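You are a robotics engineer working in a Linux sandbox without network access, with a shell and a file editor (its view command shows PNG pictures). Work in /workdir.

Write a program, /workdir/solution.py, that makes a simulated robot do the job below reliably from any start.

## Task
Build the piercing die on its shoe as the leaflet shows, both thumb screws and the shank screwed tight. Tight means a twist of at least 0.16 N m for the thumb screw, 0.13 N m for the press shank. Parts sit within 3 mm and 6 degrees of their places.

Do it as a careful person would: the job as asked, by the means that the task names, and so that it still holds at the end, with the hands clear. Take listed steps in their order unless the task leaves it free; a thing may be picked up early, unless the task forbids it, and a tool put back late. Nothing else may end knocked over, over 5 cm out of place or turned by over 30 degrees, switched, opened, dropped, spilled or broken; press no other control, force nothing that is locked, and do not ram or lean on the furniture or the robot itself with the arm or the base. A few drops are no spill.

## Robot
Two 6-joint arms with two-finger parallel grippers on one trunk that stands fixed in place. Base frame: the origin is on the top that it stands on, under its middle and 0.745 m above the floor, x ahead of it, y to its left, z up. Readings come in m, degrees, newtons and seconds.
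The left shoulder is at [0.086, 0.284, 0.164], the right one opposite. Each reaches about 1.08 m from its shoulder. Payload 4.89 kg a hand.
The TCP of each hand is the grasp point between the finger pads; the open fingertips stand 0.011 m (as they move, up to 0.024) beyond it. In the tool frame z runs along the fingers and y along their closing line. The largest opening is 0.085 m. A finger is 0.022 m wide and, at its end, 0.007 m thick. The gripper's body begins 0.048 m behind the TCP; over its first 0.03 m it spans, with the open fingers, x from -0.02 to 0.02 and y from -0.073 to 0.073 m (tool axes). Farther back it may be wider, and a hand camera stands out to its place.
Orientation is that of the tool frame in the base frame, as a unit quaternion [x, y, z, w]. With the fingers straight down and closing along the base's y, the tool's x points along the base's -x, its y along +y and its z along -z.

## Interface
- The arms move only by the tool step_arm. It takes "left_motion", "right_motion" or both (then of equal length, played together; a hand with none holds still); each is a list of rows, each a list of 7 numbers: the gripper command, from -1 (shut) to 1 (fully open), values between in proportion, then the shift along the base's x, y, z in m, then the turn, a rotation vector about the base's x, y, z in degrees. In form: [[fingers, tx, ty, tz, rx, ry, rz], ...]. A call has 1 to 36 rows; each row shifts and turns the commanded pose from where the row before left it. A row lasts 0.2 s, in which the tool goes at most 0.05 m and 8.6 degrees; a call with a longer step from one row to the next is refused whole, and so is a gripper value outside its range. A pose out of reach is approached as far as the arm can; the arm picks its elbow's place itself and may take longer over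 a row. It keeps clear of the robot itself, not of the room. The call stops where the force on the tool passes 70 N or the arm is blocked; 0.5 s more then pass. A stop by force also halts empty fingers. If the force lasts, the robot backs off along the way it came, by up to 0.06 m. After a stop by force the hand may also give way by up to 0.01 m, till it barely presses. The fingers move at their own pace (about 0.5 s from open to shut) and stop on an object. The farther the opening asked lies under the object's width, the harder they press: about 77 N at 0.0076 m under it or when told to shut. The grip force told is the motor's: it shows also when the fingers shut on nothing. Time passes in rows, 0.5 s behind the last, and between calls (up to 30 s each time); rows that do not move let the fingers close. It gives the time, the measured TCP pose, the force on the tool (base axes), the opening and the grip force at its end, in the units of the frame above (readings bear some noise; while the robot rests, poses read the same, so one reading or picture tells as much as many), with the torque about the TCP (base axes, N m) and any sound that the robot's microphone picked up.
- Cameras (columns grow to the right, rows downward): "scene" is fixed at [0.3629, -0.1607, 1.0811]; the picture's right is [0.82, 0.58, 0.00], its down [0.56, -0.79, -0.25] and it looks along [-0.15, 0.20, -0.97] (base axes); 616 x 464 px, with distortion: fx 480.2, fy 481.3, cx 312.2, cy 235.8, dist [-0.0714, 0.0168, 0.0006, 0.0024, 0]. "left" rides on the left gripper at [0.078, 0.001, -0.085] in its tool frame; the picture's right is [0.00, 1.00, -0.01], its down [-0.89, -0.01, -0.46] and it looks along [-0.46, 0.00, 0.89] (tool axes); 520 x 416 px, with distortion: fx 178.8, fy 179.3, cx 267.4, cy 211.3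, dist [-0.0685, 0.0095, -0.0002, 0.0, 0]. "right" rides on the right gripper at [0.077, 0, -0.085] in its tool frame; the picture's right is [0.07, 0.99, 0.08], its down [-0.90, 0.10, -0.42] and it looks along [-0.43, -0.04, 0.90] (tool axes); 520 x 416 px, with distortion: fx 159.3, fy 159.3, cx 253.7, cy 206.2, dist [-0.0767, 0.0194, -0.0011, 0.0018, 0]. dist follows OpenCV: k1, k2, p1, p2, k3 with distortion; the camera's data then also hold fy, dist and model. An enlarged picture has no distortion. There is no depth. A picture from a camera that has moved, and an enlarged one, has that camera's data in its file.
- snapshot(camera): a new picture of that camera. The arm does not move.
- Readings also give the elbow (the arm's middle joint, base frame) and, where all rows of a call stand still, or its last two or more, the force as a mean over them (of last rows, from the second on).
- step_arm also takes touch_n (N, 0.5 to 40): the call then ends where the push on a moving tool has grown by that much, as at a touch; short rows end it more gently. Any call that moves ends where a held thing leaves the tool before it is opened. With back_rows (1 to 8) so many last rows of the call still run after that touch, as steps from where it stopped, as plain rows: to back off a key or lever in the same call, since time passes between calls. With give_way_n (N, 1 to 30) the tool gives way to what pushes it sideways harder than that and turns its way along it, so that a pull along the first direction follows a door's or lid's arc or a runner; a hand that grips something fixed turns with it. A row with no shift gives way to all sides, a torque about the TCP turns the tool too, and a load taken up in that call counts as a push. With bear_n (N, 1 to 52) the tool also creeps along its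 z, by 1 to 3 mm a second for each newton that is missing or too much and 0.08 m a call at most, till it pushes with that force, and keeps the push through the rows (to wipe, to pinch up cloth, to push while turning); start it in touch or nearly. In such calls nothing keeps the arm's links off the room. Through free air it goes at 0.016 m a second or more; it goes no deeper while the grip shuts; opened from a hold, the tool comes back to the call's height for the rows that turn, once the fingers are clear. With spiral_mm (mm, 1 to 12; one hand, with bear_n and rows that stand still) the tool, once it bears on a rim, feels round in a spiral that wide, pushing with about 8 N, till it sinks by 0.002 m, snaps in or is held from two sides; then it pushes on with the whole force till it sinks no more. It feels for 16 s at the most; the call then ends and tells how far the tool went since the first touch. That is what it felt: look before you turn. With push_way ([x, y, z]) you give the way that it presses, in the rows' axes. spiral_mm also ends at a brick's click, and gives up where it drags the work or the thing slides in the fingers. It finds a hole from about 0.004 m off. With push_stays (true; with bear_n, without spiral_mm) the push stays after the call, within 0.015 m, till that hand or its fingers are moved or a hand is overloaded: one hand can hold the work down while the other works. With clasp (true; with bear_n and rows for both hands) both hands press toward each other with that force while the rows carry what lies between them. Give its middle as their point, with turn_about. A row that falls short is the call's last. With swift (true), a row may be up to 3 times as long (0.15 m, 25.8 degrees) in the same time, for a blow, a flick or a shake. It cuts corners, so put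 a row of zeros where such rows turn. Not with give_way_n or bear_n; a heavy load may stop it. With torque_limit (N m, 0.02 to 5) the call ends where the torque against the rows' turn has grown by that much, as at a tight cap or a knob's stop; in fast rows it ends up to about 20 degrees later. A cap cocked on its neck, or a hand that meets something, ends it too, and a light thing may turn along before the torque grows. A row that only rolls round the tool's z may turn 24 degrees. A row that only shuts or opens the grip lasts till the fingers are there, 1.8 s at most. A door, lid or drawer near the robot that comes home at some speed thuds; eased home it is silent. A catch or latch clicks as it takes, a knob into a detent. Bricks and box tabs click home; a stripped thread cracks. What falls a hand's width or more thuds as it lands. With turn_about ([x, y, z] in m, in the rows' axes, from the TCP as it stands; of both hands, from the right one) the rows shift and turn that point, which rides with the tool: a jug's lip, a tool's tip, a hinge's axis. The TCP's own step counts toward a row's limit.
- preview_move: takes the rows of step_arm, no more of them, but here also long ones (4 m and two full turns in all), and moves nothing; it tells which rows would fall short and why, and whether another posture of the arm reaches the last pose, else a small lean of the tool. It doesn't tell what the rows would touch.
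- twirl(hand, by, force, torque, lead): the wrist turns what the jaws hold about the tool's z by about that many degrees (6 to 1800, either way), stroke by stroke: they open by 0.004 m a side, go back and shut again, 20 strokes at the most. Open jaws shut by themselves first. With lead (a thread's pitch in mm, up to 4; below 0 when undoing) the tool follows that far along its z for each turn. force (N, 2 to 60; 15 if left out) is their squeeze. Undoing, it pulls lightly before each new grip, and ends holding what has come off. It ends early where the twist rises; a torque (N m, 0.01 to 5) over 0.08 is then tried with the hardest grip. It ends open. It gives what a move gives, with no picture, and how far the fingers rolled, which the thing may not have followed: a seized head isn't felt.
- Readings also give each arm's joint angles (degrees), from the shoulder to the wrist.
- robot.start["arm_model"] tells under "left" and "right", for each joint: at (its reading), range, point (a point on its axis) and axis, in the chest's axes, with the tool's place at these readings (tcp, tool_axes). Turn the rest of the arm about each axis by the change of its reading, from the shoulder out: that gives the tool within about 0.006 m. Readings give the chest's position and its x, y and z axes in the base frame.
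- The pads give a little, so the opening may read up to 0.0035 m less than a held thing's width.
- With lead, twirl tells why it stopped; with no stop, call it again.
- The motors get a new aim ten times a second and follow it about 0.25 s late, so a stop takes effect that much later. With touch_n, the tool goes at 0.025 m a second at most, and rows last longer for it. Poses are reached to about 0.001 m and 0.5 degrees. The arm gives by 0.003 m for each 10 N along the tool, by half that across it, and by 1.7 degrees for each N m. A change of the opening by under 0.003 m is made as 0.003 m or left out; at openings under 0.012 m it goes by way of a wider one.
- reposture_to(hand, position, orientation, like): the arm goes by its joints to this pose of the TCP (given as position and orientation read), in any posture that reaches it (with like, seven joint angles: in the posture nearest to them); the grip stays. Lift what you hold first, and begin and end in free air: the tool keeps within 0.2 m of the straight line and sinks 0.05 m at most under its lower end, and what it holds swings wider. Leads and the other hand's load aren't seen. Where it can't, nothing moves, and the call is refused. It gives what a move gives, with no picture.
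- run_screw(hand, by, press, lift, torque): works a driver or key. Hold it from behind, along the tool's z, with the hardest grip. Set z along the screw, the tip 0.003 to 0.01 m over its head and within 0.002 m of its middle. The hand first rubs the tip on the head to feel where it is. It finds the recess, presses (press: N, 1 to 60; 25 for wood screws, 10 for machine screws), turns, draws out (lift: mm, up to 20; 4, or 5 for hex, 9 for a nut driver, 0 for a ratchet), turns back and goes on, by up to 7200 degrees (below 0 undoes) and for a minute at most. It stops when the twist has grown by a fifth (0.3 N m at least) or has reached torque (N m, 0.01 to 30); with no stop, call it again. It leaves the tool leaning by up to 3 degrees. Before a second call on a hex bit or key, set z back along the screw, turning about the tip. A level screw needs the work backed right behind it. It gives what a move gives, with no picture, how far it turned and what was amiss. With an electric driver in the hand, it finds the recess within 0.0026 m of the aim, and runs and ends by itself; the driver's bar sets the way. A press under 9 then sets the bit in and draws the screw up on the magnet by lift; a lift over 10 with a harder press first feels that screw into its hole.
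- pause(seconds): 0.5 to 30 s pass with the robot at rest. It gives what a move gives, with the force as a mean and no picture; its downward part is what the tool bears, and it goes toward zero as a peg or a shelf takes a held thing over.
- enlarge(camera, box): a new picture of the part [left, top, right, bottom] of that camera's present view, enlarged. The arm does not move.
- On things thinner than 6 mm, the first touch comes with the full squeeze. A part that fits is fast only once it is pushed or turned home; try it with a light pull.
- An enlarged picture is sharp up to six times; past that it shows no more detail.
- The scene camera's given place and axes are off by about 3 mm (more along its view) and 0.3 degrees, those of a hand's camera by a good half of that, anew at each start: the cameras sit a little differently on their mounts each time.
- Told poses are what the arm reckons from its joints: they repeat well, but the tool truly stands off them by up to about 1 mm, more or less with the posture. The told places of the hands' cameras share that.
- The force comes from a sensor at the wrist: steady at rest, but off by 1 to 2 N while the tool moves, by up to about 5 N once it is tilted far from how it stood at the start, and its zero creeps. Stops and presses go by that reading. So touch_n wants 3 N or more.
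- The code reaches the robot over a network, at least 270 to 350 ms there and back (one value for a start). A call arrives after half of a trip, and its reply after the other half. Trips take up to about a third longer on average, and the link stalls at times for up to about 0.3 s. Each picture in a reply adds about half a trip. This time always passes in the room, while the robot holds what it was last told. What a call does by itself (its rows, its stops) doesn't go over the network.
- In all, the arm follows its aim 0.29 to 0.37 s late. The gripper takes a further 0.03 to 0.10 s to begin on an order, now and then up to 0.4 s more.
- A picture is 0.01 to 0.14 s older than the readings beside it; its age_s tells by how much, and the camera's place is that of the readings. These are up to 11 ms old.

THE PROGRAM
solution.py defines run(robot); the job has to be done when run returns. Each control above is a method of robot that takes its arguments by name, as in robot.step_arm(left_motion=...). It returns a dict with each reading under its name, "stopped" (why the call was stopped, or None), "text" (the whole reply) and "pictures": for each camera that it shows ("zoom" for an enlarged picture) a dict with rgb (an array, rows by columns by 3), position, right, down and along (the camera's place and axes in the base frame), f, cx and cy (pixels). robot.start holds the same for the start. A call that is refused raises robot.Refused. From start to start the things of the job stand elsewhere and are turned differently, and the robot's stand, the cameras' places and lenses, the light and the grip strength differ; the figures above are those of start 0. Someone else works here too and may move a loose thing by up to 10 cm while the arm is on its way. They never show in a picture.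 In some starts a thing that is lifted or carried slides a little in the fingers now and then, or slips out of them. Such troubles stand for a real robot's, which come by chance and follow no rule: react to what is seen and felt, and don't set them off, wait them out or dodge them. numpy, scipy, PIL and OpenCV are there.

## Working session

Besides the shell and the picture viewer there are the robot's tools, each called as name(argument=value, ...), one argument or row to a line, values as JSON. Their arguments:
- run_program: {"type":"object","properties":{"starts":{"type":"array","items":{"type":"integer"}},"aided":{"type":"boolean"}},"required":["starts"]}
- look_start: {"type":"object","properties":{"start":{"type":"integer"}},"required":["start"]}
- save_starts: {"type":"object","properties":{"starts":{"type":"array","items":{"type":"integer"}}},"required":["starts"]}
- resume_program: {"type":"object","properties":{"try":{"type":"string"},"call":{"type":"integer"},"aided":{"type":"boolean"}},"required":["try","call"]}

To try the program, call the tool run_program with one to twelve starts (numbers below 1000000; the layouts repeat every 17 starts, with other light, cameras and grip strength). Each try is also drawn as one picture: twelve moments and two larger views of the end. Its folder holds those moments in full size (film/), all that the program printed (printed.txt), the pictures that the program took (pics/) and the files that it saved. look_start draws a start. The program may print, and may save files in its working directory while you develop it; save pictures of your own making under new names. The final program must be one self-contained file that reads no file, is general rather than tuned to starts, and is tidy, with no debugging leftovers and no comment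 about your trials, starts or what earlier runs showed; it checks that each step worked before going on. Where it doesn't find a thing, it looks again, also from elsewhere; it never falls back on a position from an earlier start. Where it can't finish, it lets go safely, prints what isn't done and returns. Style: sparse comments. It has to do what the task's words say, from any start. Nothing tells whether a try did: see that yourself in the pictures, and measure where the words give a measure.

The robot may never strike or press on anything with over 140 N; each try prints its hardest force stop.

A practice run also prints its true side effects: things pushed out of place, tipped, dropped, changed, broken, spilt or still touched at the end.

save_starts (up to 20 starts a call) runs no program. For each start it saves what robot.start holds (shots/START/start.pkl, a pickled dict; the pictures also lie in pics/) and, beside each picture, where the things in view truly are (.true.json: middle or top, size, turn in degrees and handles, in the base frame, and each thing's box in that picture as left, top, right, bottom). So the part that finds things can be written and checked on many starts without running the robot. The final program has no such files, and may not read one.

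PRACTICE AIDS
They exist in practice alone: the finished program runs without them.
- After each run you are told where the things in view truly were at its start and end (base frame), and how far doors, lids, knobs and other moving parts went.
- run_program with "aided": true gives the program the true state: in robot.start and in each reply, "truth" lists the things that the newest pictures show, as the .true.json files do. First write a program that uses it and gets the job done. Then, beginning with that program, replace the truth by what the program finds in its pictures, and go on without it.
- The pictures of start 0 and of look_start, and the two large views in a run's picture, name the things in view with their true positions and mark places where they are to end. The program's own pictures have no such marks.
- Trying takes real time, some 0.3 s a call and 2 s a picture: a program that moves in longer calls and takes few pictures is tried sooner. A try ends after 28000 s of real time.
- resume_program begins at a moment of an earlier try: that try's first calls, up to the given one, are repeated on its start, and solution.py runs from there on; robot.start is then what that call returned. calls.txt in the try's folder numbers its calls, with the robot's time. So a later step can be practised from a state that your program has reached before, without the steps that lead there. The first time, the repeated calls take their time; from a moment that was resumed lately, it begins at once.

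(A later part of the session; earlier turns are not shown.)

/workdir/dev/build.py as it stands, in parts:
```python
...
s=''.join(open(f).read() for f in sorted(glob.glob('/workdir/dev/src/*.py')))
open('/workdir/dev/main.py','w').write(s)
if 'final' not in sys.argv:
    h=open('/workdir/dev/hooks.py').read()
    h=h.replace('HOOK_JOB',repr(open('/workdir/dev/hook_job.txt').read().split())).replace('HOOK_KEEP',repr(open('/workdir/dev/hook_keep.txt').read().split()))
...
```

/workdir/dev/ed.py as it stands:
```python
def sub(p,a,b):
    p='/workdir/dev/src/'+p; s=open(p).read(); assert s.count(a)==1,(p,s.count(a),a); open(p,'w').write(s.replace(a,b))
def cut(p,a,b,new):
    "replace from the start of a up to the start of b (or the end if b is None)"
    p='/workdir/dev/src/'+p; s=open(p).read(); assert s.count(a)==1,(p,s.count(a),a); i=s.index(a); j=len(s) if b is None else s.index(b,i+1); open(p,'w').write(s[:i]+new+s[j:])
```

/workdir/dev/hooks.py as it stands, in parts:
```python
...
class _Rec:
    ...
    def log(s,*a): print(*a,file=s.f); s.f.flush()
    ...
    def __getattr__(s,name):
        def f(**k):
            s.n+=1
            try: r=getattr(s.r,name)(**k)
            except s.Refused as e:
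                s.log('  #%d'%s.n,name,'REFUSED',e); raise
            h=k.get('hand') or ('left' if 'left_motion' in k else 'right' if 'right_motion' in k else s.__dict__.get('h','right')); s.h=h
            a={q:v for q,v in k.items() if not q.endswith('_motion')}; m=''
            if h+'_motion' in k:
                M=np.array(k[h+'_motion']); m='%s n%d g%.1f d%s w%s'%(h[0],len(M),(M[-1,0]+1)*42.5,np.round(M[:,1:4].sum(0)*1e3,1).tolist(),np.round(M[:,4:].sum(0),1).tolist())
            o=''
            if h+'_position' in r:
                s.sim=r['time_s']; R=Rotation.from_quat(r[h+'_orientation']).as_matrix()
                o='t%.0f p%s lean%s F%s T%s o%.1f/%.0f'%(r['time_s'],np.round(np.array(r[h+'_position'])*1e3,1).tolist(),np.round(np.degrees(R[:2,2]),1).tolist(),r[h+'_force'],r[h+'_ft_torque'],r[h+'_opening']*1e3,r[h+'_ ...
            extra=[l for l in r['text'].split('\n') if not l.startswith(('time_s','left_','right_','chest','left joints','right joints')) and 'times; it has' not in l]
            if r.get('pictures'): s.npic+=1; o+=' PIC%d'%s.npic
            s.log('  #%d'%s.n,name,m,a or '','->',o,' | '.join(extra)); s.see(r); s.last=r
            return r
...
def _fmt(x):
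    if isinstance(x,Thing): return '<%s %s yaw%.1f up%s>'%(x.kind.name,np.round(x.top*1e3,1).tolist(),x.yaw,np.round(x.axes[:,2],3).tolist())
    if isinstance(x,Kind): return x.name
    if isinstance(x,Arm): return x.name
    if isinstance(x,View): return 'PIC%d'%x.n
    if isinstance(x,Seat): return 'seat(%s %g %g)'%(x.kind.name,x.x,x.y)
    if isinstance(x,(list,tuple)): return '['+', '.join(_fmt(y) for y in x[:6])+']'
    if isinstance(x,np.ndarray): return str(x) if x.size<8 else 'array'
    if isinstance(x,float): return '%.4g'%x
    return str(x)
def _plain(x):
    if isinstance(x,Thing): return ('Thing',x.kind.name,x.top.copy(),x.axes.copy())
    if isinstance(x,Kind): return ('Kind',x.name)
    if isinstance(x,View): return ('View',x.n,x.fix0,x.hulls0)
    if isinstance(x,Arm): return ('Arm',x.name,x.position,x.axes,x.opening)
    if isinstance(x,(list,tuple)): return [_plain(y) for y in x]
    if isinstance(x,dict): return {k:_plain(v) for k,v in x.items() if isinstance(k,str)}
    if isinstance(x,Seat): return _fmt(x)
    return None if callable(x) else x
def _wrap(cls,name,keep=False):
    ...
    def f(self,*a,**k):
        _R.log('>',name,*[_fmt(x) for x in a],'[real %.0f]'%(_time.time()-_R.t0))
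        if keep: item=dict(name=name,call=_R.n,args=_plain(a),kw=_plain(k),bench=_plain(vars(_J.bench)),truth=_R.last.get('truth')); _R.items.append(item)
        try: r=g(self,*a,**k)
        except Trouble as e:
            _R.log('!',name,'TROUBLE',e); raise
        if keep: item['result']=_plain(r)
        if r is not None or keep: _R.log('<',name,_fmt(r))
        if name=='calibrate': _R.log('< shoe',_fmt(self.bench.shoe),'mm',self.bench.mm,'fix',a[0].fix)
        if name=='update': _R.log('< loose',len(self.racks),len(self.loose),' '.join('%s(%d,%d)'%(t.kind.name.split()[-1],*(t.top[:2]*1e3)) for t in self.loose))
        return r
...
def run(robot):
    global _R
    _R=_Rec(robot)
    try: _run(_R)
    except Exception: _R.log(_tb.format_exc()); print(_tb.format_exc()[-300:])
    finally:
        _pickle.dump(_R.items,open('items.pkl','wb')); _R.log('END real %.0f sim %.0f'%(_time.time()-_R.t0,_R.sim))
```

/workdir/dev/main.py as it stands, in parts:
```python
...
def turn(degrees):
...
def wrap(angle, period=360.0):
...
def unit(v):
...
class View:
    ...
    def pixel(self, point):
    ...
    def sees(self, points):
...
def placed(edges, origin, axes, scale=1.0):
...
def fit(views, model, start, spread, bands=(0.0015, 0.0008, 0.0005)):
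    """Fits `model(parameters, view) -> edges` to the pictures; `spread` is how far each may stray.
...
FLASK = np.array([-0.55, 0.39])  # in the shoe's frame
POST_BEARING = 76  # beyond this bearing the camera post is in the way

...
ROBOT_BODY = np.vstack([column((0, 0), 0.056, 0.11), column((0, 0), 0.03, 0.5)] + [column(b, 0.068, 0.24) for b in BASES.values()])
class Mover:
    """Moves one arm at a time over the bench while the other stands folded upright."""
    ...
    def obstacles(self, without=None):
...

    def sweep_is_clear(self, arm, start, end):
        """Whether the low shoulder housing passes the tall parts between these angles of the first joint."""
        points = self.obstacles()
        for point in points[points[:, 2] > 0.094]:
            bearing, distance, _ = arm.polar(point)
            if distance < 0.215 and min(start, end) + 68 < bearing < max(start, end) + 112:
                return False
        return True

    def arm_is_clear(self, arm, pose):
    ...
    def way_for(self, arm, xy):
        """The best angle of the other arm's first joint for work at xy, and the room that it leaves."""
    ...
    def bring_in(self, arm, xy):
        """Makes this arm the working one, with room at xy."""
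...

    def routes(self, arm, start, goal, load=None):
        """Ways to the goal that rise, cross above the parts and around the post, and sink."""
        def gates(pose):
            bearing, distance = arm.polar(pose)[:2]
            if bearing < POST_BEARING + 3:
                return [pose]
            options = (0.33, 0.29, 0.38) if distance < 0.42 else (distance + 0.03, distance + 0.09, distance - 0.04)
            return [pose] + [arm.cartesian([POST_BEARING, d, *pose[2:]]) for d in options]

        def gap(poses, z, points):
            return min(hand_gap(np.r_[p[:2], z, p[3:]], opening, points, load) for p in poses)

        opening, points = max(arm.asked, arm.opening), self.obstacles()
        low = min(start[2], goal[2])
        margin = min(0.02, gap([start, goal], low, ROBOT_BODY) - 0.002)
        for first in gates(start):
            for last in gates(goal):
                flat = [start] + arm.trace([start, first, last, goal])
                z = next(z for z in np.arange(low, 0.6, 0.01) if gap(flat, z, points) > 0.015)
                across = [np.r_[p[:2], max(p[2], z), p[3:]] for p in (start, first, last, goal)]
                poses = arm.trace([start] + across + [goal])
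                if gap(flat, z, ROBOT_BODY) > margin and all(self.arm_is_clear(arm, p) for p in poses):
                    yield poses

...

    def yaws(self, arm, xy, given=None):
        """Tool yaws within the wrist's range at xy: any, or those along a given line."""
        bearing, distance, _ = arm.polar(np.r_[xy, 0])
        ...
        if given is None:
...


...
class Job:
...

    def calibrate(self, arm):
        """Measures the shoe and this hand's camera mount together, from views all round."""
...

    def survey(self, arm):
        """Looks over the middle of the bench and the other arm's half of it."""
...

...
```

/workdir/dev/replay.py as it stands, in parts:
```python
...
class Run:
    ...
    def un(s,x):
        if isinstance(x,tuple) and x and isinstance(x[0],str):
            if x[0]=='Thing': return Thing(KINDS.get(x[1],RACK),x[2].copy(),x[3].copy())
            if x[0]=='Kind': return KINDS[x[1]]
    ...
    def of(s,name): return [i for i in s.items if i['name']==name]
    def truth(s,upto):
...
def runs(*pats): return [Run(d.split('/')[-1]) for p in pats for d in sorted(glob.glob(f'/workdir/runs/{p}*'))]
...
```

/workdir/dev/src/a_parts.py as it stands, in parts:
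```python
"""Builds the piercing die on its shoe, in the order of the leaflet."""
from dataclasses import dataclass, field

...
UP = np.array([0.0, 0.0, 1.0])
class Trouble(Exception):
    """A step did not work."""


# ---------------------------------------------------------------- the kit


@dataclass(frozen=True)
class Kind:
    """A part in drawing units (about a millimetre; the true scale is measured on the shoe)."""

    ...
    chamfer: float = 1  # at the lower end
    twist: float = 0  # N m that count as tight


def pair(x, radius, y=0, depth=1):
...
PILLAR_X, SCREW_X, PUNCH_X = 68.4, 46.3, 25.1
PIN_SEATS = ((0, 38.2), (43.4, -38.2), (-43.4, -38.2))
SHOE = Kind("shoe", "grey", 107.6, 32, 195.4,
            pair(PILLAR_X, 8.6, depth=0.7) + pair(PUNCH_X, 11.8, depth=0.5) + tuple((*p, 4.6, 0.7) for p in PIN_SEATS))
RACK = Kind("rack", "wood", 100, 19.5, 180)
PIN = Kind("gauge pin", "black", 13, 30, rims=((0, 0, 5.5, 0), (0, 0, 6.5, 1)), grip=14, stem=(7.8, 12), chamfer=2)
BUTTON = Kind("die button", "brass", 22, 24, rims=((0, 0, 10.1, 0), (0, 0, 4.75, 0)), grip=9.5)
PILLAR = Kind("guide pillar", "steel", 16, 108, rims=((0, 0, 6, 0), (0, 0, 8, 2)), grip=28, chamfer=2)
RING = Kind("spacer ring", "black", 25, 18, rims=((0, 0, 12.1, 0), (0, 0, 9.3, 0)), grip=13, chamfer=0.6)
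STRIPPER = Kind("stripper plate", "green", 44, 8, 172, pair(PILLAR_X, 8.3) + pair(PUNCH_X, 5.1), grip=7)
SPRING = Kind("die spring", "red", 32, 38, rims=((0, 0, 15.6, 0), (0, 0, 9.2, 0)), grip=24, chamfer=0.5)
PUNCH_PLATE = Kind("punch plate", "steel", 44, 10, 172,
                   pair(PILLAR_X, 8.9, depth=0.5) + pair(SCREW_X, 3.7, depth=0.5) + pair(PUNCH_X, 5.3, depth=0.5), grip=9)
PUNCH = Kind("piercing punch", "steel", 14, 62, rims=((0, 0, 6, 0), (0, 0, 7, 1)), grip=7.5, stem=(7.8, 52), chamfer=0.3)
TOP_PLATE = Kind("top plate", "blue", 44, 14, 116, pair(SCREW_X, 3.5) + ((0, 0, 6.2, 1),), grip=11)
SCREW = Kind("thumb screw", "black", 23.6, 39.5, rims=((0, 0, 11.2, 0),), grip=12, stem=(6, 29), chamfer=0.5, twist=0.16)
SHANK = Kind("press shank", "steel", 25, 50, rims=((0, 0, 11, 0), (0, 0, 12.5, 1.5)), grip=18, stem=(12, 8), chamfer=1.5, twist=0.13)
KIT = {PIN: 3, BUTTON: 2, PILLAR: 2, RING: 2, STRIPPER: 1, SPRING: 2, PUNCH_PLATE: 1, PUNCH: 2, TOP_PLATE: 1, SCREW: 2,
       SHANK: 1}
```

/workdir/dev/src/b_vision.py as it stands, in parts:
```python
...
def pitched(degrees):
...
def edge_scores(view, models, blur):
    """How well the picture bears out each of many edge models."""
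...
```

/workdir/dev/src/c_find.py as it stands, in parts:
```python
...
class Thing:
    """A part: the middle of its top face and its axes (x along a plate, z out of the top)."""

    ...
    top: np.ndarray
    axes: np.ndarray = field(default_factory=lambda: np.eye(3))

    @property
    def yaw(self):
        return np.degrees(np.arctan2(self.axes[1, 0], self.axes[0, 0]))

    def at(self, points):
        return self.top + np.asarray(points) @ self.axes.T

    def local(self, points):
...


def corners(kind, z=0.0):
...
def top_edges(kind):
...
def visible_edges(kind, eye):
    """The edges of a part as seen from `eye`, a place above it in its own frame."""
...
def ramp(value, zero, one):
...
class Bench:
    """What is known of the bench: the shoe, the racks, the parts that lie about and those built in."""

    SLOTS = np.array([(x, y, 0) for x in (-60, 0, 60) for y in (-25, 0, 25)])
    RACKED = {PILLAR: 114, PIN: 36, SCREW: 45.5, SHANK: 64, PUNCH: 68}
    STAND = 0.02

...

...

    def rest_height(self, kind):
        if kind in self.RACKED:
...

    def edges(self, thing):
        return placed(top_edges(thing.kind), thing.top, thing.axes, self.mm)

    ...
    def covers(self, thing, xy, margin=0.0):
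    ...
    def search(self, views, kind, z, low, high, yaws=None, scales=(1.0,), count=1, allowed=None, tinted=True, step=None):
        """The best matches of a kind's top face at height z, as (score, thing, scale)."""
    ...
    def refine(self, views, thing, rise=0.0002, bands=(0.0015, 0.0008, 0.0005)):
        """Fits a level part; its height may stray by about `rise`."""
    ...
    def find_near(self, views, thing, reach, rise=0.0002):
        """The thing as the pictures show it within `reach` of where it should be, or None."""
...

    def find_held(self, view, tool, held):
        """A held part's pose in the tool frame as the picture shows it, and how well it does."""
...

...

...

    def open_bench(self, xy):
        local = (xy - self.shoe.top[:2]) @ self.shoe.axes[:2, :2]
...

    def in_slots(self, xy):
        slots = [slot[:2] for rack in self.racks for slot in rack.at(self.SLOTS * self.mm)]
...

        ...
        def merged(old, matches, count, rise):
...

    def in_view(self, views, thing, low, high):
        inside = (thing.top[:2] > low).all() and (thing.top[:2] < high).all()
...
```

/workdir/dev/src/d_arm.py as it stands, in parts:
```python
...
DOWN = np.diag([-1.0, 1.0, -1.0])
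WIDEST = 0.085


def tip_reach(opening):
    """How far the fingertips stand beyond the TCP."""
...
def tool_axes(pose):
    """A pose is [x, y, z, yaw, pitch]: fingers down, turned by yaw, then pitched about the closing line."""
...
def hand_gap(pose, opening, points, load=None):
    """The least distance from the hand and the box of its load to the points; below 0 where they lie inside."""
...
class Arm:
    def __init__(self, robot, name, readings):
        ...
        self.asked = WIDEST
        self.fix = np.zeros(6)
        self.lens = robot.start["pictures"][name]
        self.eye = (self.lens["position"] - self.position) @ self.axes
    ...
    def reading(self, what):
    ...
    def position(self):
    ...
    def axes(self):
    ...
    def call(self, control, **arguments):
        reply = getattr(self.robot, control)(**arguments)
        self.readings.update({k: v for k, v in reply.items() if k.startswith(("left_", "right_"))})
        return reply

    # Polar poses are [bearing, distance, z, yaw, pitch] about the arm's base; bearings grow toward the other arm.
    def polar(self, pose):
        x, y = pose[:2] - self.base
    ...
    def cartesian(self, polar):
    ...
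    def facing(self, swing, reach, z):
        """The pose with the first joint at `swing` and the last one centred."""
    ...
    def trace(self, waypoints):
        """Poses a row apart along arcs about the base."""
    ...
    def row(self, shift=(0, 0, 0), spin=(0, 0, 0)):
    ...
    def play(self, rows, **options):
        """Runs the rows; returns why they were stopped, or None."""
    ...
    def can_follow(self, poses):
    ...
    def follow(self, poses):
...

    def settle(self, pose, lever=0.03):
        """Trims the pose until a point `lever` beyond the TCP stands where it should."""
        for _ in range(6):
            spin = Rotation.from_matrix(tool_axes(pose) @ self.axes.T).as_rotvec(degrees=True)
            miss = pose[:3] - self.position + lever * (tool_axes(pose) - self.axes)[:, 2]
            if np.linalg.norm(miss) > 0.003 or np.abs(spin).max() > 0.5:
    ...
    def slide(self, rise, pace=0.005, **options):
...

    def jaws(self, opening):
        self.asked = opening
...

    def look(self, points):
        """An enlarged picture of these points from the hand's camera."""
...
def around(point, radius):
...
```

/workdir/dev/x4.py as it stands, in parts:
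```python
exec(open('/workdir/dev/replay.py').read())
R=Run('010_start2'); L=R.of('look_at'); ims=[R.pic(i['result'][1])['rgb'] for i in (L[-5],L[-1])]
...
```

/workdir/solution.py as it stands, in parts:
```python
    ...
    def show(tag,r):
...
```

```bash
cd /workdir
python3 - <<'E'
exec(open('/workdir/dev/ed.py').read())
sub('a_parts.py','''    """A step did not work."""
''','''    """A step did not work."""


class Slipped(Trouble):
    """The held part has left the fingers."""
''')
sub('a_parts.py','''    twist: float = 0  # N m that count as tight
''','''    push: float = 15  # N that it may be pressed home with
    twist: float = 0  # N m that count as tight
''')
sub('a_parts.py','stem=(7.8, 12), chamfer=2)','stem=(7.8, 12), chamfer=2, push=50)')
sub('a_parts.py','grip=9.5)','grip=12, push=52)')
sub('a_parts.py','grip=28, chamfer=2)','grip=28, chamfer=2, push=50)')
sub('a_parts.py','''       SHANK: 1}
''','''       SHANK: 1}
RACKED = {PILLAR: 114, PIN: 36, PUNCH: 68, SCREW: 45.5, SHANK: 64}  # their tops' heights in the racks
RACK_LOADS = (PILLAR, PIN), (PUNCH, SCREW, SHANK)
ON_STAND = STRIPPER, PUNCH_PLATE
''')
sub('c_find.py','''lambda: np.eye(3))
''','''lambda: np.eye(3))
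    trust: float = 1.0
''')
sub('c_find.py','''    RACKED = {PILLAR: 114, PIN: 36, SCREW: 45.5, SHANK: 64, PUNCH: 68}
''','')
cut('c_find.py','    def rest_height','    def edges','''    def needed(self, kind):
        return KIT[kind] - sum(t.kind is kind for t in self.built)

    def stock(self, kind):
        return sorted((t for t in self.loose if t.kind is kind), key=lambda t: -t.trust)[:self.needed(kind)]

    def rest_height(self, kind):
        return self.level + RACKED.get(kind, kind.height) * self.mm + self.STAND * (kind in ON_STAND)

''')
cut('c_find.py','    def find_held','    def open_bench','''    def find_held(self, view, tool, held, doubt):
        """A held part in the tool frame; it counts as slid where that fits the picture better by over `doubt`."""
        model = placed(visible_edges(held.kind, held.local(tool.local(view.place)) / self.mm), 0, held.axes, self.mm)

        def slid(p, _=None):
            return placed(model, tool.at(held.top + p[:3]), tool.axes @ pitched(p[3]))

        tilts = np.linspace(-16, 16, 2 * int(max(held.kind.length / 2, held.kind.height) / 8) + 1)
        options = np.array([(x, 0, z, t) for x in np.arange(-7, 7.1) / 1000 for z in np.arange(-4, 14.1) / 1000 for t in tilts])
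        scores = edge_scores(view, np.array([slid(p) for p in options]), max(0.0004 / view.pixel(tool.at(held.top)), 1))
        size = np.linalg.norm(options / [0.002, 1, 0.003, 4], axis=1)
        best = (scores - 0.02 * size).argmax()
        if scores[best] < scores[size < 0.65].max() + doubt:
            return held
        p = fit([view], slid, options[best], [0.0005, 0.0003, 0.001, 1], (0.001, 0.0005, 0.0003))[0]
        return Thing(held.kind, held.top + p[:3] * [1, 0, 1], pitched(p[3]) @ held.axes)

''')
cut('c_find.py','    def in_slots','    def in_view','''    def merged(self, views, low, high, old, matches):
        """What the matches show, and of the old things those that the pictures cannot show."""
        things = [t for t in old if not self.in_view(views, t, low, high)]
        for score, match, _ in matches:
            known = any(t.kind is match.kind and np.linalg.norm(match.top - t.top) < 0.004 for t in old)
            if score > (0.35 if known or match.kind in RACKED else 0.48):
                thing = self.refine(views, match, 0.001 if match.kind.length else 0.0002, (0.002, 0.001))[0]
                shown = np.any([v.sees(self.edges(thing)[:, :3]) for v in views], axis=0).mean()
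                thing.trust = (score + 0.15 * known) * shown
                things.append(thing)
        kept = []
        for thing in sorted(things, key=lambda t: -t.trust):
            if not any(self.covers(k, thing.top[:2], 0.011 if k.kind in RACKED else 0.003) for k in kept):
                kept.append(thing)
        return kept

    def rack_load(self, views, low, high, rack, kinds):
        slots, matches = rack.at(self.SLOTS * self.mm)[:, :2], []
        for kind in kinds:
            def in_slot(xy):
                return np.linalg.norm(xy[..., None, :] - slots, axis=-1).min(-1) < 0.003 + 0.1 * kind.height * self.mm

            matches += self.search(views, kind, self.rest_height(kind), rack.top[:2] - 0.08, rack.top[:2] + 0.08,
                                   count=self.needed(kind), allowed=in_slot)
        return self.merged(views, low, high, [t for t in self.loose if t.kind in kinds and self.covers(rack, t.top[:2])], matches)

    def update(self, views, low, high):
        """Brings the racks and the loose parts up to date, as far as the pictures show this area."""
        old, self.racks = self.racks, []
        matches = self.search(views, RACK, self.rest_height(RACK), low, high, count=2, allowed=self.open_bench)
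        self.racks = self.merged(views, low, high, old, matches)[:2]
        matches = [match for kind in KIT if kind not in RACKED and self.needed(kind) for match in
                   self.search(views, kind, self.rest_height(kind), low, high, count=self.needed(kind) + 1, allowed=self.open_bench)]
        old = [t for t in self.loose if not any(self.covers(rack, t.top[:2]) for rack in self.racks)]
        loose = self.merged(views, low, high, old, matches)
        loose = [t for t in loose if t.kind.length or not any(p.kind.length and self.covers(p, t.top[:2]) for p in loose)]
        for rack in self.racks:
            loads = [self.rack_load(views, low, high, rack, kinds) for kinds in RACK_LOADS]
            loose += max(loads, key=lambda load: sum(t.trust for t in load))
        self.loose = loose

    def notice(self, view, xy, reach):
        """Adds parts that have newly turned up within `reach` of xy; returns whether there are any."""
        def vacant(places):
            return self.open_bench(places) & ~np.any([self.covers(t, places, 0.008) for t in self.things()], axis=0)

        matches = [self.search([view], kind, self.rest_height(kind), xy - reach, xy + reach, allowed=vacant)[0]
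                   for kind in (BUTTON, RING, SPRING) if self.needed(kind)]
        new = [thing for score, thing, _ in matches if score > 0.6]
        self.loose += new
        return bool(new)

''')
sub('c_find.py','key=lambda t: -t.trust):\n            if not any','key=lambda t: (not t.kind.length, -t.trust)):\n            if not any')

sub('d_arm.py','''        self.fix = np.zeros(6)
''','''        self.held = None  # in the tool frame
        self.fix = np.zeros(6)
''')
sub('d_arm.py','''    @property
    def opening(self):''','''    @property
    def tool(self):
        return Thing(None, self.position, self.axes)

    @property
    def opening(self):''')
sub('d_arm.py','''"right_"))})
''','''"right_"))})
        if self.held and self.opening < self.asked + SQUEEZE - 0.0045:
            name, self.held = self.held.kind.name, None
            raise Slipped(f"the {name} slipped out of the fingers")
''')
sub('d_arm.py','WIDEST = 0.085\n','WIDEST = 0.085\nSQUEEZE = 0.009  # the opening asked lies this far under a part\'s width\n')
cut('d_arm.py','    def jaws(','    def look(','''    def back_off(self, height):
        """Rises straight to this height, also where the arm has been bent by a push."""
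        for _ in range(3):
            if height - self.position[2] > 0.0015:
                self.slide(height - self.position[2], 0.012)

    def bear(self, force, rows=6, **options):
        """Pushes down, and yields to what pushes the tool sideways."""
        aside = np.clip(self.reading("force") * [0.00015, 0.00015, 0], -0.002, 0.002) * (not options)
        self.play([self.row(aside / 2)] * 2 + [self.row()] * rows, bear_n=force, push_way=[0, 0, -1], **options)

    def jaws(self, opening):
        self.asked, self.held = opening, None
        self.play([self.row()] * 2)

    def grip(self, width):
        """Shuts on a part; returns whether the fingers found its width."""
        self.jaws(width - SQUEEZE)
        return -0.004 < self.opening - width < 0.0015

''')
sub('d_arm.py','''    def settle(self, pose, lever=0.03):
        """Trims the pose until a point `lever` beyond the TCP stands where it should."""''','''    def settle(self, pose, point=(0, 0, 0.03)):
        """Trims the pose until this point of the tool frame stands where it should."""''')
sub('d_arm.py','lever * (tool_axes(pose) - self.axes)[:, 2]','(tool_axes(pose) - self.axes) @ point')

sub('e_move.py','''POST_BEARING =''','''LEAFLET_BOARD = np.array([(x, 0.24 + 0.4 * z, z) for x in np.arange(-0.25, 0.26, 0.02) for z in np.arange(0.04, 0.3, 0.02)])
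POST_BEARING =''')
sub('e_move.py','''    def sweep_is_clear''','''    def fixtures(self):
        return np.vstack([ROBOT_BODY, self.bench.shoe.at(LEAFLET_BOARD)]) if self.bench.shoe else ROBOT_BODY

    def sweep_is_clear''')
cut('e_move.py','    def routes(','    def yaws(','''    def routes(self, arm, start, goal):
        """Ways to the goal that rise, cross above the parts and around the post, and sink."""
        def gates(pose):
            bearing, distance = arm.polar(pose)[:2]
            if bearing < POST_BEARING + 3:
                return [pose]
            options = (0.33, 0.29, 0.38) if distance < 0.42 else (distance + 0.03, distance + 0.09, distance - 0.04)
            return [pose] + [arm.cartesian([POST_BEARING, d, *pose[2:]]) for d in options]

        def gap(poses, z, points):
            return min(hand_gap(np.r_[p[:2], z, p[3:]], opening, points, load) for p in poses)

        bench, load, lowest = self.bench, None, 0.025
        if arm.held:
            skin = bench.skin(arm.held)
            load, lowest = (skin.min(0), skin.max(0)), skin[:, 2].max()
        opening, points, fixtures = max(arm.asked, arm.opening), self.obstacles(), self.fixtures()
        low = min(start[2], goal[2])
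        margin = min(0.02, gap([start, goal], low, fixtures) - 0.002)
        if bench.shoe:
            low = max(low, bench.level + SPRING.height * bench.mm + 0.012 + lowest)
        turning_room = [tuple(np.r_[0.24, 0, pose[2:]] for pose in (start, goal))]
        for first, last in [(a, b) for a in gates(start) for b in gates(goal)] + turning_room:
            flat = [start] + arm.trace([start, first, last, goal])
            z = next(z for z in np.arange(low, 0.6, 0.01) if gap(flat, z, points) > 0.015)
            across = [np.r_[p[:2], max(p[2], z), p[3:]] for p in (start, first, last, goal)]
            poses = arm.trace([start] + across + [goal])
            if gap(flat, z, fixtures) > margin and all(self.arm_is_clear(arm, p) for p in poses):
                yield poses

    def travel(self, arm, goal):
        if not self.try_travel(arm, goal):
            raise Trouble(f"the {arm.name} arm has no clear way")

    def try_travel(self, arm, goal, *onward):
        """Goes to the goal if there is a way to it and on to the further poses."""
        for poses in self.routes(arm, arm.pose, goal):
            if len(poses) + len(onward) < 3 or arm.can_follow(poses + list(onward)):
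                arm.follow(poses)
                return True
        return False

    def try_visit(self, arm, opening, goal, *onward):
        """The same with an empty hand, changing arms where need be."""
        if self.way_for(arm, goal[:2])[1] < 0.19 or not self.arm_is_clear(arm, goal):
            return False
        self.bring_in(arm, goal[:2])
        if opening > arm.opening + 0.003 and hand_gap(arm.pose, opening, self.obstacles()) < 0.008:
            arm.back_off(arm.position[2] + 0.08)
        arm.asked = opening
        return self.try_travel(arm, goal, *onward)

    def working_first(self):
        return sorted(self.arms, key=lambda arm: arm in self.folded)

''')
E
cat > dev/src/f_job.py <<'E'
# ---------------------------------------------------------------- the job


@dataclass(frozen=True)
class Seat:
    """Where a part ends, in drawing units in the shoe's frame."""

    kind: Kind
    x: float
    y: float
    top: float
    entry: float  # how far above this it meets its hole or pillar
    rest: float = 0  # how far above this it stays till it is pressed or screwed home


def both(kind, x, *heights):
    return [Seat(kind, side * x, 0, *heights) for side in (-1, 1)]


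LEAFLET = (both(BUTTON, PUNCH_X, 12, 12, 9) + [Seat(PIN, x, y, 18, 12) for x, y in PIN_SEATS]
           + both(PILLAR, PILLAR_X, 83, 25) + both(RING, PILLAR_X, 18, 83) + [Seat(STRIPPER, 0, 0, 26, 65)]
           + both(SPRING, PILLAR_X, 64, 57) + [Seat(PUNCH_PLATE, 0, 0, 74, 19)] + both(PUNCH, PUNCH_X, 84, 52)
           + [Seat(TOP_PLATE, 0, 0, 88, 10)] + both(SCREW, SCREW_X, 108, 19.5, 5.5) + [Seat(SHANK, 0, 0, 130, 8, 7)])


def raised(pose, rise):
    return pose + np.r_[0, 0, rise, 0, 0]


class Job:
    def __init__(self, robot):
        self.robot = robot
        self.bench = Bench()
        self.mover = Mover(robot, self.bench)
        self.shoe_for = {}
        self.deck = Thing(PUNCH_PLATE, np.zeros(3))  # how the uppermost plate lies in the shoe's frame
        self.taken_at = None

    # ---- getting to know the bench

    def find_shoe(self, arm):
        bench = self.bench
        for x, y, yaw in ((0.22, 0.06, 90), (0.16, 0.0, 170), (0.25, -0.04, 20)):
            if self.mover.try_visit(arm, WIDEST, np.array([x, y, 0.22, yaw, 0])):
                view = arm.look(around((0.17, 0, 0.02), 0.17))
                score, shoe, scale = bench.search([view], SHOE, 0.025, (0.08, -0.1), (0.27, 0.1), np.arange(66, 115, 1.5),
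                                                  np.arange(0.92, 1.09, 0.02), tinted=False)[0]
                if score > 0.55:
                    bench.shoe, bench.mm = shoe, bench.mm * scale
                    return
        raise Trouble("the shoe was not found")

    def feel_shoe(self, arm):
        """The height of the shoe's top, by a light touch."""
        spot = self.bench.shoe.at(np.array([0, -36, 0]) * self.bench.mm)
        arm.asked = 0.0
        self.mover.travel(arm, np.r_[spot + UP * (tip_reach(0) + 0.018), arm.side * 90, 0])
        arm.jaws(0.0)
        if not arm.slide(-0.04, 0.001, touch_n=4):
            raise Trouble("the shoe was not felt")
        height = arm.position[2] - tip_reach(0)
        arm.slide(0.03, 0.02)
        arm.asked = WIDEST
        return height

E
python3 - <<'E'
old=open('/workdir/dev/main.py').read()
cal=old[old.index('    def calibrate'):old.index('    def survey')]
open('/workdir/dev/src/f_job.py','a').write(cal+'''    def look_over(self, arm, xy, views, turned=0):
        """Looks down on the bench about xy, from as nearly above it as the arm gets."""
        yaw = arm.side * (90 + turned)
        for short in (0, 0.05, 0.1, 0.16):
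            stand = xy + short * unit((0.3, 0.1 * arm.side) - xy) + 0.03 * turn(yaw)[:2, 0]
            if self.mover.try_visit(arm, WIDEST, np.r_[stand, 0.23, yaw, 0]):
                views.append(arm.look(around((*xy, 0.02), 0.18)))
                self.bench.update(views, xy - 0.19, xy + 0.19)
                return

    def survey(self, arm, turned=0):
        """Looks over the middle of the bench and the other arm's half of it."""
        views = []
        for x, y in ((0.27, 0.04), (0.27, 0.29), (0.05, 0.21)):
            self.look_over(arm, np.array([x, arm.side * y]), views, turned)

    def take_stock(self):
        self.find_shoe(self.mover.arms[0])
        for arm in self.mover.arms:
            self.calibrate(arm)
            self.survey(arm)
        for arm in self.mover.working_first():
            if any(len(self.bench.stock(kind)) < KIT[kind] for kind in KIT):
                self.survey(arm, 55)

    # ---- picking

    def grip_pose(self, thing, yaw, pitch=0):
        kind, mm = thing.kind, self.bench.mm
        pose = np.r_[thing.top - UP * kind.grip * mm / 2, yaw, pitch]
        along = tool_axes(pose)[:, 2]
        overlap = (kind.grip * mm / 2 - 0.011 * abs(np.sin(np.radians(pitch)))) / -along[2]
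        pose[:3] -= along * (tip_reach(kind.width * mm) - overlap)
        return pose

    def grasps(self, thing):
        """Ways to take the thing, best first, as (cost, arm, pose, opening)."""
        mover, kind, mm = self.mover, thing.kind, self.bench.mm
        points, fixtures, options = mover.obstacles(thing), mover.fixtures(), []
        opening = kind.width * mm + 0.012
        for arm in mover.arms:
            if mover.way_for(arm, thing.top[:2])[1] < 0.19:
                continue
            yaws, centre = mover.yaws(arm, thing.top[:2], thing.yaw if kind.length else None)
            for pitch in (0, -10, 10, -20, 20):
                for yaw in yaws:
                    pose = self.grip_pose(thing, yaw, pitch)
                    if not all(mover.arm_is_clear(arm, raised(pose, rise)) for rise in (0, 0.04 + kind.height * mm)):
                        continue
                    gap = min(hand_gap(raised(pose, rise), opening, points) for rise in (0, 0.02))
                    room = min(hand_gap(raised(pose, rise), opening, fixtures) for rise in (0, 0.06))
                    if gap > 0.0005 and room > 0:
                        cost = (abs(pitch) / 5 + 1.5 * (arm in mover.folded) + abs(yaw - centre) / 300
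                                + 6 * ramp(gap, 0.012, 0) ** 2 + 4 * ramp(room, 0.03, 0) ** 2)
                        options.append((cost, arm, pose, opening))
        return sorted(options, key=lambda option: option[0])

    def hover_over(self, things):
        """Brings a hand above one of the things; returns that thing, the arm and its grip pose."""
        tries = Counter()
        options = sorted(((*grasp, thing) for thing in things for grasp in self.grasps(thing)), key=lambda option: option[0])
        for _, arm, pose, opening, thing in options:
            key = thing, arm, pose[3] // 60, pose[4]
            tries[key] += 1
            if tries[key] < 3 and self.mover.try_visit(arm, opening, raised(pose, thing.kind.grip * self.bench.mm + 0.025), pose):
                return thing, arm, pose
        raise Trouble(f"no hand can get at the {things[0].kind.name}")

    def look_at(self, arm, thing, margin=0.012):
        kind, mm = thing.kind, self.bench.mm
        if kind.length:
            return arm.look(thing.at(corners(kind) * mm + np.sign(corners(kind)) * margin))
        return arm.look(around(thing.top, kind.width * mm / 2 + margin))

    def close_on(self, arm, thing, pose):
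        """Goes down on the thing and grips it; where that fails, lets go and rises."""
        kind, mm, hover = thing.kind, self.bench.mm, arm.position[2]
        arm.settle(raised(pose, kind.grip * mm + 0.008))
        if arm.slide(pose[2] - arm.position[2], 0.004, touch_n=6) and arm.position[2] > pose[2] + 0.002:
            arm.back_off(hover)
            return False
        opening = arm.asked
        if not arm.grip(kind.width * mm):
            arm.jaws(opening)
            arm.back_off(hover)
            return False
        up = unit(thing.axes[:, 2] @ arm.axes * [1, 0, 1])
        arm.held = Thing(kind, arm.tool.local(thing.top) * [1, 0, 1], np.column_stack([np.cross((0, 1, 0), up), (0, 1, 0), up]))
        self.taken_at = arm.pose
        return True

    def pick(self, kind):
        """Takes up a part of this kind; returns the arm that holds it."""
        bench, searches = self.bench, [(arm, turned) for turned in (-45, 55) for arm in self.mover.working_first()]
        for _ in range(12):
            if not bench.stock(kind):
                if not searches:
                    break
                self.survey(*searches.pop(0))
                continue
            thing, arm, pose = self.hover_over(bench.stock(kind))
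            view = self.look_at(arm, thing, 0.035)
            found = bench.find_near([view], thing, 0.006, 0.001 if kind.length else 0.0002)
            if found and bench.notice(view, found.top[:2], 0.05):
                continue
            bench.loose.remove(thing)
            if found and self.close_on(arm, found, self.grip_pose(found, pose[3] + wrap(found.yaw - thing.yaw), pose[4])):
                arm.slide(0.035, 0.006)
                return arm
            self.look_over(arm, thing.top[:2], [])
        raise Trouble(f"no {kind.name} could be picked up")

    # ---- placing

    def seat_for(self, arm, seat):
        shoe = self.shoe_for[arm]
        place = self.deck.at(np.array([seat.x, seat.y, seat.top]) * self.bench.mm)
        return Thing(seat.kind, shoe.at(place), shoe.axes @ self.deck.axes)

    def holding_pose(self, held, top, yaw):
        pose = np.r_[top, yaw, np.degrees(np.arcsin(held.axes[0, 2]))]
        pose[:3] -= tool_axes(pose) @ held.top
        return pose

    def go_above(self, arm, target, pose_at, opening, rise):
        """Goes `rise` above the pose at the target whose yaw leaves the hand most room; returns that yaw."""
        mover = self.mover
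        yaws, centre = mover.yaws(arm, target.top[:2], target.yaw if target.kind.length else None)
        points, fixtures = mover.obstacles(), mover.fixtures()
        points = points[np.linalg.norm(points[:, :2] - target.top[:2], axis=1) > 0.01]

        def cost(yaw):
            gap, room = (hand_gap(pose_at(yaw), opening, p) for p in (points, fixtures))
            return (6 * ramp(gap, 0.015, -0.005) ** 2 + 6 * ramp(room, 0.03, -0.01) ** 2
                    + abs(yaw - centre) / 300 + abs(yaw - arm.pose[3]) / 600)

        for yaw in sorted(yaws, key=cost):
            if mover.try_travel(arm, raised(pose_at(yaw), rise), pose_at(yaw)):
                return yaw
        raise Trouble(f"the {arm.name} arm does not get to the {target.kind.name}'s place")

    def check_grip(self, arm, doubt):
        skin = arm.tool.at(self.bench.skin(arm.held))
        view = arm.look(skin + 0.014 * unit(skin - skin.mean(0)))
        arm.held = self.bench.find_held(view, arm.tool, arm.held, doubt)

    def insert(self, arm, seat):
        """Feels the held part into its seat and lets go; returns how far above its place it was then."""
        kind, mm, target = seat.kind, self.bench.mm, self.seat_for(arm, seat)
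        entry, rest, release = seat.entry * mm, seat.rest * mm, kind.width * mm + 0.008
        yaw = self.go_above(arm, target, lambda y: self.holding_pose(arm.held, target.top + UP * rest, y), release, entry + 0.028)
        for doubt in (0.15, 0.05, -1):
            self.check_grip(arm, doubt)
            home = self.holding_pose(arm.held, target.top, yaw)
            arm.settle(raised(home, entry + 0.007), arm.held.at(-UP * kind.height * mm))
            for spiral in (0, 0, 3, 6):
                arm.slide(home[2] + rest - 0.005 - arm.position[2], 0.002, touch_n=7)
                if arm.position[2] - home[2] > rest + 0.0012:
                    arm.bear(12, **({"spiral_mm": spiral} if spiral else {}))
                left = arm.position[2] - home[2]
                if left < rest + 0.0012 or (spiral and left < max(rest + 0.002, min(entry - 0.005, 0.005))):
                    arm.jaws(release)
                    arm.back_off(home[2] + rest + 0.025 + max(kind.grip * mm, entry * (kind in (RING, SPRING, STRIPPER))))
                    return left
            arm.back_off(home[2] + entry + 0.028)
        raise Trouble(f"the {kind.name} does not go into its place")

    def touch_top(self, arm, target, force=0):
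        """Sets the shut fingertips on a built-in part, pressing it if it stands high; returns how high it stands."""
        def pose_at(yaw):
            return np.r_[target.top + UP * tip_reach(0), yaw, 0]

        arm.asked = 0.0
        pose = pose_at(self.go_above(arm, target, pose_at, 0.0, 0.03))
        arm.settle(raised(pose, 0.022))
        arm.slide(-0.028, 0.0015, touch_n=5)
        for _ in range(4):
            if force and arm.position[2] - pose[2] > 0.0005:
                arm.bear(force, 10)
        height = arm.position[2] - pose[2]
        arm.back_off(pose[2] + 0.03)
        return height

    def view_deck(self, arm, target):
        """Measures how the uppermost plate lies, since the pillars have play."""
        bench, shoe = self.bench, self.shoe_for[arm]
        plate = [t for t in bench.built + [target] if t.kind in (PUNCH_PLATE, TOP_PLATE)][-1]
        arm.asked = WIDEST
        self.go_above(arm, Thing(SHANK, plate.top), lambda yaw: np.r_[plate.top[:2], target.top[2] + 0.045, yaw, 0], WIDEST, 0)
        found = bench.find_near([self.look_at(arm, plate)], plate, 0.005)
        if found:
            self.deck = Thing(plate.kind, shoe.local(found.top) * [1, 1, 0], shoe.axes.T @ found.axes)
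        return found

    def tighten(self, arm, seat):
        """Screws a set-in part down; returns whether it is tight and down on the plate."""
        kind, mover, target = seat.kind, self.mover, self.seat_for(arm, seat)
        opening = kind.width * self.bench.mm + 0.009
        yaws = mover.yaws(arm, target.top[:2])[0]
        clear = yaws[[hand_gap(self.grip_pose(target, yaw), opening, mover.fixtures()) > 0.025 for yaw in yaws]]
        sweep = max(np.split(clear, np.flatnonzero(np.diff(clear) > 15) + 1), key=len)[-25:]
        home, stroke = self.grip_pose(target, sweep[-1]), float(sweep[-1] - sweep[0])
        rise, stops = seat.rest * self.bench.mm, 0
        arm.asked = opening
        mover.travel(arm, raised(home, rise + kind.grip * self.bench.mm + 0.02))
        arm.settle(raised(home, rise + kind.grip * self.bench.mm + 0.008))
        if not arm.slide(home[2] + rise - arm.position[2], 0.004, touch_n=6):
            for _ in range(int(3200 / stroke) + 2):
                reply = arm.call("twirl", hand=arm.name, by=stroke, force=15, torque=kind.twist + 0.14, lead=1.5)
                stops = stops + 1 if "torque asked" in reply["text"] else 0
                if stops == 2:
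                    break
                rise = max(min(rise, arm.position[2] - home[2]), 0)
                arm.settle(raised(home, rise))
        arm.back_off(home[2] + rise + kind.grip * self.bench.mm + 0.025)
        return stops == 2 and abs(self.touch_top(arm, target)) < 0.002

    def fit_part(self, seat):
        """One try at building a part in; returns whether it sits in its place."""
        bench, kind = self.bench, seat.kind
        arm = self.pick(kind)
        left = self.insert(arm, seat)
        target = self.seat_for(arm, seat)
        if kind.twist:
            home = self.tighten(arm, seat)
        else:
            felt = left < 0.0015
            seen = kind is not BUTTON and bench.find_near([self.look_at(arm, target)], target, 0.0025) is not None
            if kind in (RING, SPRING):
                home = felt or seen
            else:
                home = (felt and seen) or abs(self.touch_top(arm, target, kind.push)) < 0.002
        if home:
            if seat.top >= 74 and kind is not PILLAR:
                self.view_deck(arm, target)
            bench.built.append(target)
        return home

    def centre_deck(self):
        """Sets the finished stack upright within the play of its pillars."""
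        arm, mm = self.mover.working_first()[0], self.bench.mm
        ends = np.array([(-PILLAR_X, 0, 0), (PILLAR_X, 0, 0)]) * mm
        seat = next(s for s in LEAFLET if s.kind is TOP_PLATE)
        for _ in range(3):
            if np.linalg.norm(self.deck.at(ends) - ends, axis=1).max() < 0.0014:
                break
            plate, shoe = self.seat_for(arm, seat), self.shoe_for[arm]
            opening = arm.asked = TOP_PLATE.width * mm + 0.012
            yaw = self.go_above(arm, plate, lambda y: self.grip_pose(plate, y), opening, 0.075)
            height = arm.position[2]
            if self.close_on(arm, plate, self.grip_pose(plate, yaw)):
                goal = self.holding_pose(arm.held, shoe.at(UP * seat.top * mm), yaw + wrap(shoe.yaw - plate.yaw))
                arm.follow([np.r_[goal[:2], arm.position[2], goal[3], 0]])
                arm.jaws(opening)
                arm.back_off(height)
            if not self.view_deck(arm, self.bench.built[-1]):
                break

    def build(self):
        self.take_stock()
        for seat in LEAFLET:
            if not self.fit_part(seat):
                raise Trouble(f"the {seat.kind.name} does not sit in its place")
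        self.centre_deck()

    def stand_clear(self):
        arm = self.mover.working_first()[0]
        arm.back_off(0.2)
        self.mover.travel(arm, arm.facing(20, 0.42, 0.3))


def run(robot):
    job = Job(robot)
    job.build()
    job.stand_clear()
''')
exec(open('/workdir/dev/ed.py').read())
sub('a_parts.py','from dataclasses','from collections import Counter\nfrom dataclasses')
h=open('/workdir/dev/hooks.py').read()
h=h.replace("o='t%.0f p%s lean","o='t%.0f p%s y%.0f lean").replace(".tolist(),np.round(np.degrees(R[:2,2])",".tolist(),np.degrees(np.arctan2(-R[0,1],R[1,1])),np.round(np.degrees(R[:2,2])")
h=h.replace("if isinstance(x,Thing): return '<","if isinstance(x,Thing) and x.kind is None: return 'tool'\n    if isinstance(x,Thing): return '<").replace("('Thing',x.kind.name,x.top.copy(),x.axes.copy())","('Thing',x.kind and x.kind.name,x.top.copy(),x.axes.copy(),x.trust)")
h=h.replace("'%s(%d,%d)'%(t.kind.name.split()[-1],*(t.top[:2]*1e3))","'%s(%d,%d:%d)'%(t.kind.name.split()[-1],*(t.top[:2]*1e3),t.trust*100)")
h=h.replace("        return r\n    setattr","        if name=='view_deck': _R.log('< deck',_fmt(self.deck))\n        if name=='find_held' and r is not a[2]: _R.log('SLID',_fmt(a[2]),'->',_fmt(r))\n        return r\n    setattr")
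h=h.replace("print(_tb.format_exc()[-300:])","print(_tb.format_exc().strip().split('\\n')[-1][-150:])")
open('/workdir/dev/hooks.py','w').write(h)
r=open('/workdir/dev/replay.py').read().replace("x[2].copy(),x[3].copy())","x[2].copy(),x[3].copy(),*x[4:])"); open('/workdir/dev/replay.py','w').write(r)
E
echo "find_shoe feel_shoe calibrate survey look_over hover_over pick close_on insert touch_top view_deck tighten fit_part centre_deck" > dev/hook_job.txt; echo "update find_near find_held notice" > dev/hook_keep.txt
cat > dev/x6.py <<'E'
exec(open('/workdir/dev/replay.py').read())
for R in runs(*sys.argv[1:]):
    U=R.of('update')[:6]; b=None; t=time.time()
    for it in U:
        n=R.bench(it)
        if b: n.racks,n.loose=b.racks,b.loose
        b=n; b.update(*R.un(it['args']))
    T=R.truth(0); S=[x for k in KIT for x in b.stock(k)]
    miss=[t['name'] for t in T if not any(x.kind.name==t['name'] and np.linalg.norm(x.top[:2]-t['c'][:2])<0.003 for x in S)]
    print(R.name,'%.0fs'%(time.time()-t),len(S),'miss',miss,'min trust %.2f'%min(x.trust for x in S),'ghosts',[(x.kind.name,*np.round(x.top[:2]*1e3).tolist(),round(float(x.trust),2)) for x in b.loose if x not in S])
E
python3 dev/x6.py 010 012; python3 dev/build.py
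```

```text
010_start0 11s 19 miss [] min trust 0.71 ghosts []
010_start11 12s 19 miss [] min trust 0.66 ghosts []
010_start2 12s 19 miss [] min trust 0.79 ghosts []
012_start18 12s 19 miss [] min trust 0.80 ghosts []
012_start20 12s 19 miss [] min trust 0.77 ghosts []
012_start21 12s 19 miss [] min trust 0.79 ghosts []
012_start22 12s 19 miss [] min trust 0.72 ghosts []
012_start23 13s 19 miss [] min trust 0.83 ghosts []
012_start24 13s 19 miss [] min trust 0.62 ghosts []
012_start25 12s 19 miss [] min trust 0.65 ghosts []
012_start26 12s 19 miss [] min trust 0.59 ghosts []
```

```bash
cd /workdir && python3 dev/lg.py 010_start2 420 437 | grep -v " n2 g[35][0-9].[0-9] d\[-\?[01]" | cut -c1-170; for r in runs/010_start{2,11} runs/012_start{21,23,26}; do grep -h "< find_near <.* plate" $r/log.txt | cut -c14-56 | xargs; head -16 $r/log.txt | grep plate | sed 's/.*tilt 0//' | xargs; done
```

```text
#421 l n16 g53.7 d[-192.4,132.9,-130.8] w[0.3,-0.1,-53.5]  -> t752 p[-27.1,153.5,54.0] lean[0.1,-0.0] F[-0.5,-0.1,0.6] o54.0/0
< hover_over [left,[ -0.0267   0.154    0.0188 -49.3664   0.    ]]
#422 enlarge  {camera: left,box: [163,141,330,274]} ->  PIC78
< find_near <top plate [-27.3,154.7,6.5] yaw130.6>
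#427 l n5 g53.7 d[0.0,0.0,-18.2] {touch_n: 6} -> t760 p[-26.9,155.0,18.4] lean[-0.2,0.4] F[-0.1,-0.2,0.6] o54.0/0
TRUTH top plate [-0.027,0.156,0.001] yaw 131.0 tilt 0 [-0.006,0.007]
#429 l n6 g32.7 d[0.0,0.0,35.0]  -> t763 p[-27.2,155.9,52.8] lean[-0.2,0.4] F[-0.7,0.0,-4.7] o41.5/76
TRUTH top plate [-0.027,0.156,0.035] yaw 131.0 tilt 0 [0.028,0.042]
#430 enlarge  {camera: left,box: [149,147,349,306]} ->  PIC79
< pick [left,<top plate [-0.3,0.0,12.0] yaw180.0 up[0.005,0.0,-1.0]>]
> place left <top plate [-0.3,0.0,12.0] yaw180.0 up[0.005,0.0,-1.0]> seat(top plate 0 0)
#432 l n15 g32.7 d[195.1,-158.3,96.6] w[-0.1,0.0,-35.3]  -> t769 p[168.0,-3.3,149.9] lean[-0.0,0.2] F[-0.3,0.5,-4.0] o41.5/76
TRUTH top plate [0.168,-0.003,0.128] yaw 96.0 tilt 0 [0.122,0.135]
TRUTH top plate [0.169,-0.001,0.115] yaw 95.0 tilt 0 [0.109,0.122]
TRUTH top plate [0.168,-0.002,0.116] yaw 96.0 tilt 0 [0.109,0.123]
TRUTH top plate [0.168,-0.003,0.115] yaw 96.0 tilt 0 [0.109,0.122]
TRUTH top plate [0.169,-0.002,0.116] yaw 95.0 tilt 0 [0.109,0.123]
#437 enlarge  {camera: left,box: [149,147,349,306]} ->  PIC80
stripper plate [49.4, -205.4, 21.1] yaw103. punch plate [123.9, -175.8, 22.5] yaw109.7 top plate [-27.3, 154.7, 6.5] yaw130.6 up[0
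[0.014, 0.022] [0.014, 0.024] [-0.006, 0.007]
stripper plate [24.5, -156.7, 29.0] yaw103. punch plate [97.4, -143.9, 30.4] yaw102.1 u top plate [41.1, 217.2, 11.7] yaw89.6 up[0.
[0.021, 0.029] [0.021, 0.031] [0.0, 0.013]
stripper plate [16.3, -191.3, 22.0] yaw72.1 punch plate [125.9, -169.5, 24.5] yaw82.0 u top plate [44.7, 181.8, 8.0] yaw74.8 up[0.0
[0.015, 0.023] [0.015, 0.025] [-0.005, 0.009]
stripper plate [129.1, -172.6, 20.0] yaw142 punch plate [57.3, -242.9, 22.1] yaw118.3 u top plate [47.4, 254.7, 6.6] yaw52.5 up[0.0
[0.014, 0.021] [0.014, 0.023] [-0.005, 0.009]
stripper plate [60.0, -228.0, 23.6] yaw103. punch plate [136.1, -173.2, 25.9] yaw135.1 top plate [102.6, 242.2, 9.9] yaw89.4 up[0.
[0.016, 0.024] [0.016, 0.026] [-0.002, 0.01]
```

```bash
cd /workdir && cat > dev/slides.py <<'E'
import re,glob,sys,numpy as np
for f in sorted(sum((glob.glob(f'/workdir/runs/{p}*/log.txt') for p in sys.argv[1:]),[])):
    name=None;o=[];D=[]
    for l in open(f):
        m=re.match(r'> pick (\w+ \w+)',l)
        if m: name=m[1]; D=[]; done=False
        m=re.search(r' p(\[.*?\]).* o([\d.]+)/(\d+)',l)
        if m: p=np.array(eval(m[1])); hold=float(m[2])>3 and int(m[3])>10
        m=re.match(r' +TRUTH (.*?) (\[.*?\]) yaw (\S+) tilt (\S+)',l)
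        if m and m[1]==name and hold:
            d=np.array(eval(m[2]))*1e3-p
            if np.linalg.norm(d[:2])<15:
                D.append(np.r_[d,float(m[4])])
                if not done and (abs(D[-1]-D[0])[2:].max()>1.6): o.append((name,np.round(D[-1]-D[0],1).tolist())); done=True
    print(f.split('/')[-2],o)
E
python3 dev/slides.py 010 012; cat > dev/x7.py <<'E'
exec(open('/workdir/dev/replay.py').read())
import collections
F=collections.defaultdict(list)
for R in runs('010_start2','010_start11','012_start21','012_start23','012_start26'):
    for it in R.of('look_at'):
        if 'plate' not in it['args'][1][1]: continue
        b=R.bench(it); t=R.un(it['args'][1]); v=R.un(it['result']); K=t.kind
        if t.top[2]<0.04 and K is not TOP_PLATE: continue
        rims=[r for r in K.rims if r[0]>=0]
        def model(p,_):
            k=Kind('','',K.width+p[3],1,K.length+p[4],sum((pair(x+p[5+2*i]*(x>0),r+p[6+2*i],depth=0)[:1+(x>0)] for i,(x,y,r,d) in enumerate(rims)),()))
            return placed(top_edges(k),(p[0],p[1],t.top[2]),turn(p[2]),b.mm)
        p,s=fit([v],model,[*t.top[:2],t.yaw,0,0]+[0,.5]*len(rims),[.003,.003,2,1,1]+[.3,.7]*len(rims),(0.002,0.001,0.0006))
        F[K.name].append(np.r_[K.width+p[3],K.length+p[4],np.array([(x+p[5+2*i],r+p[6+2*i]) for i,(x,y,r,d) in enumerate(rims)]).ravel(),s])
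for k,f in F.items(): print(k,len(f),np.median(f,0),np.std(f,0))
E
python3 dev/x7.py
```

```text
010_start0 []
010_start11 []
010_start2 [('top plate', [0.1, -0.4, -4.4, 0.0])]
012_start18 [('die button', [0.1, -0.7, 1.8, 0.0]), ('gauge pin', [-0.7, 0.3, 3.2, 0.0])]
012_start20 []
012_start21 []
012_start22 []
012_start23 [('die button', [0.7, 1.1, 1.7, 0.0]), ('gauge pin', [6.0, 1.0, 2.0, 1.0])]
012_start24 []
012_start25 []
012_start26 []
stripper plate 5 [ 43.81 171.37  68.19   9.09  24.92   5.17   0.73] [0.07 0.22 0.14 0.18 0.07 0.02 0.02]
punch plate 5 [ 43.42 171.45  68.16   9.57  46.1    4.37  25.03   5.85   0.83] [0.04 0.38 0.1  0.17 0.2  0.46 0.05 0.31 0.04]
top plate 10 [ 43.63 115.19  46.21   3.96   0.     7.21   0.75] [0.19 0.38 0.3  0.41 0.   0.52 0.05]
```

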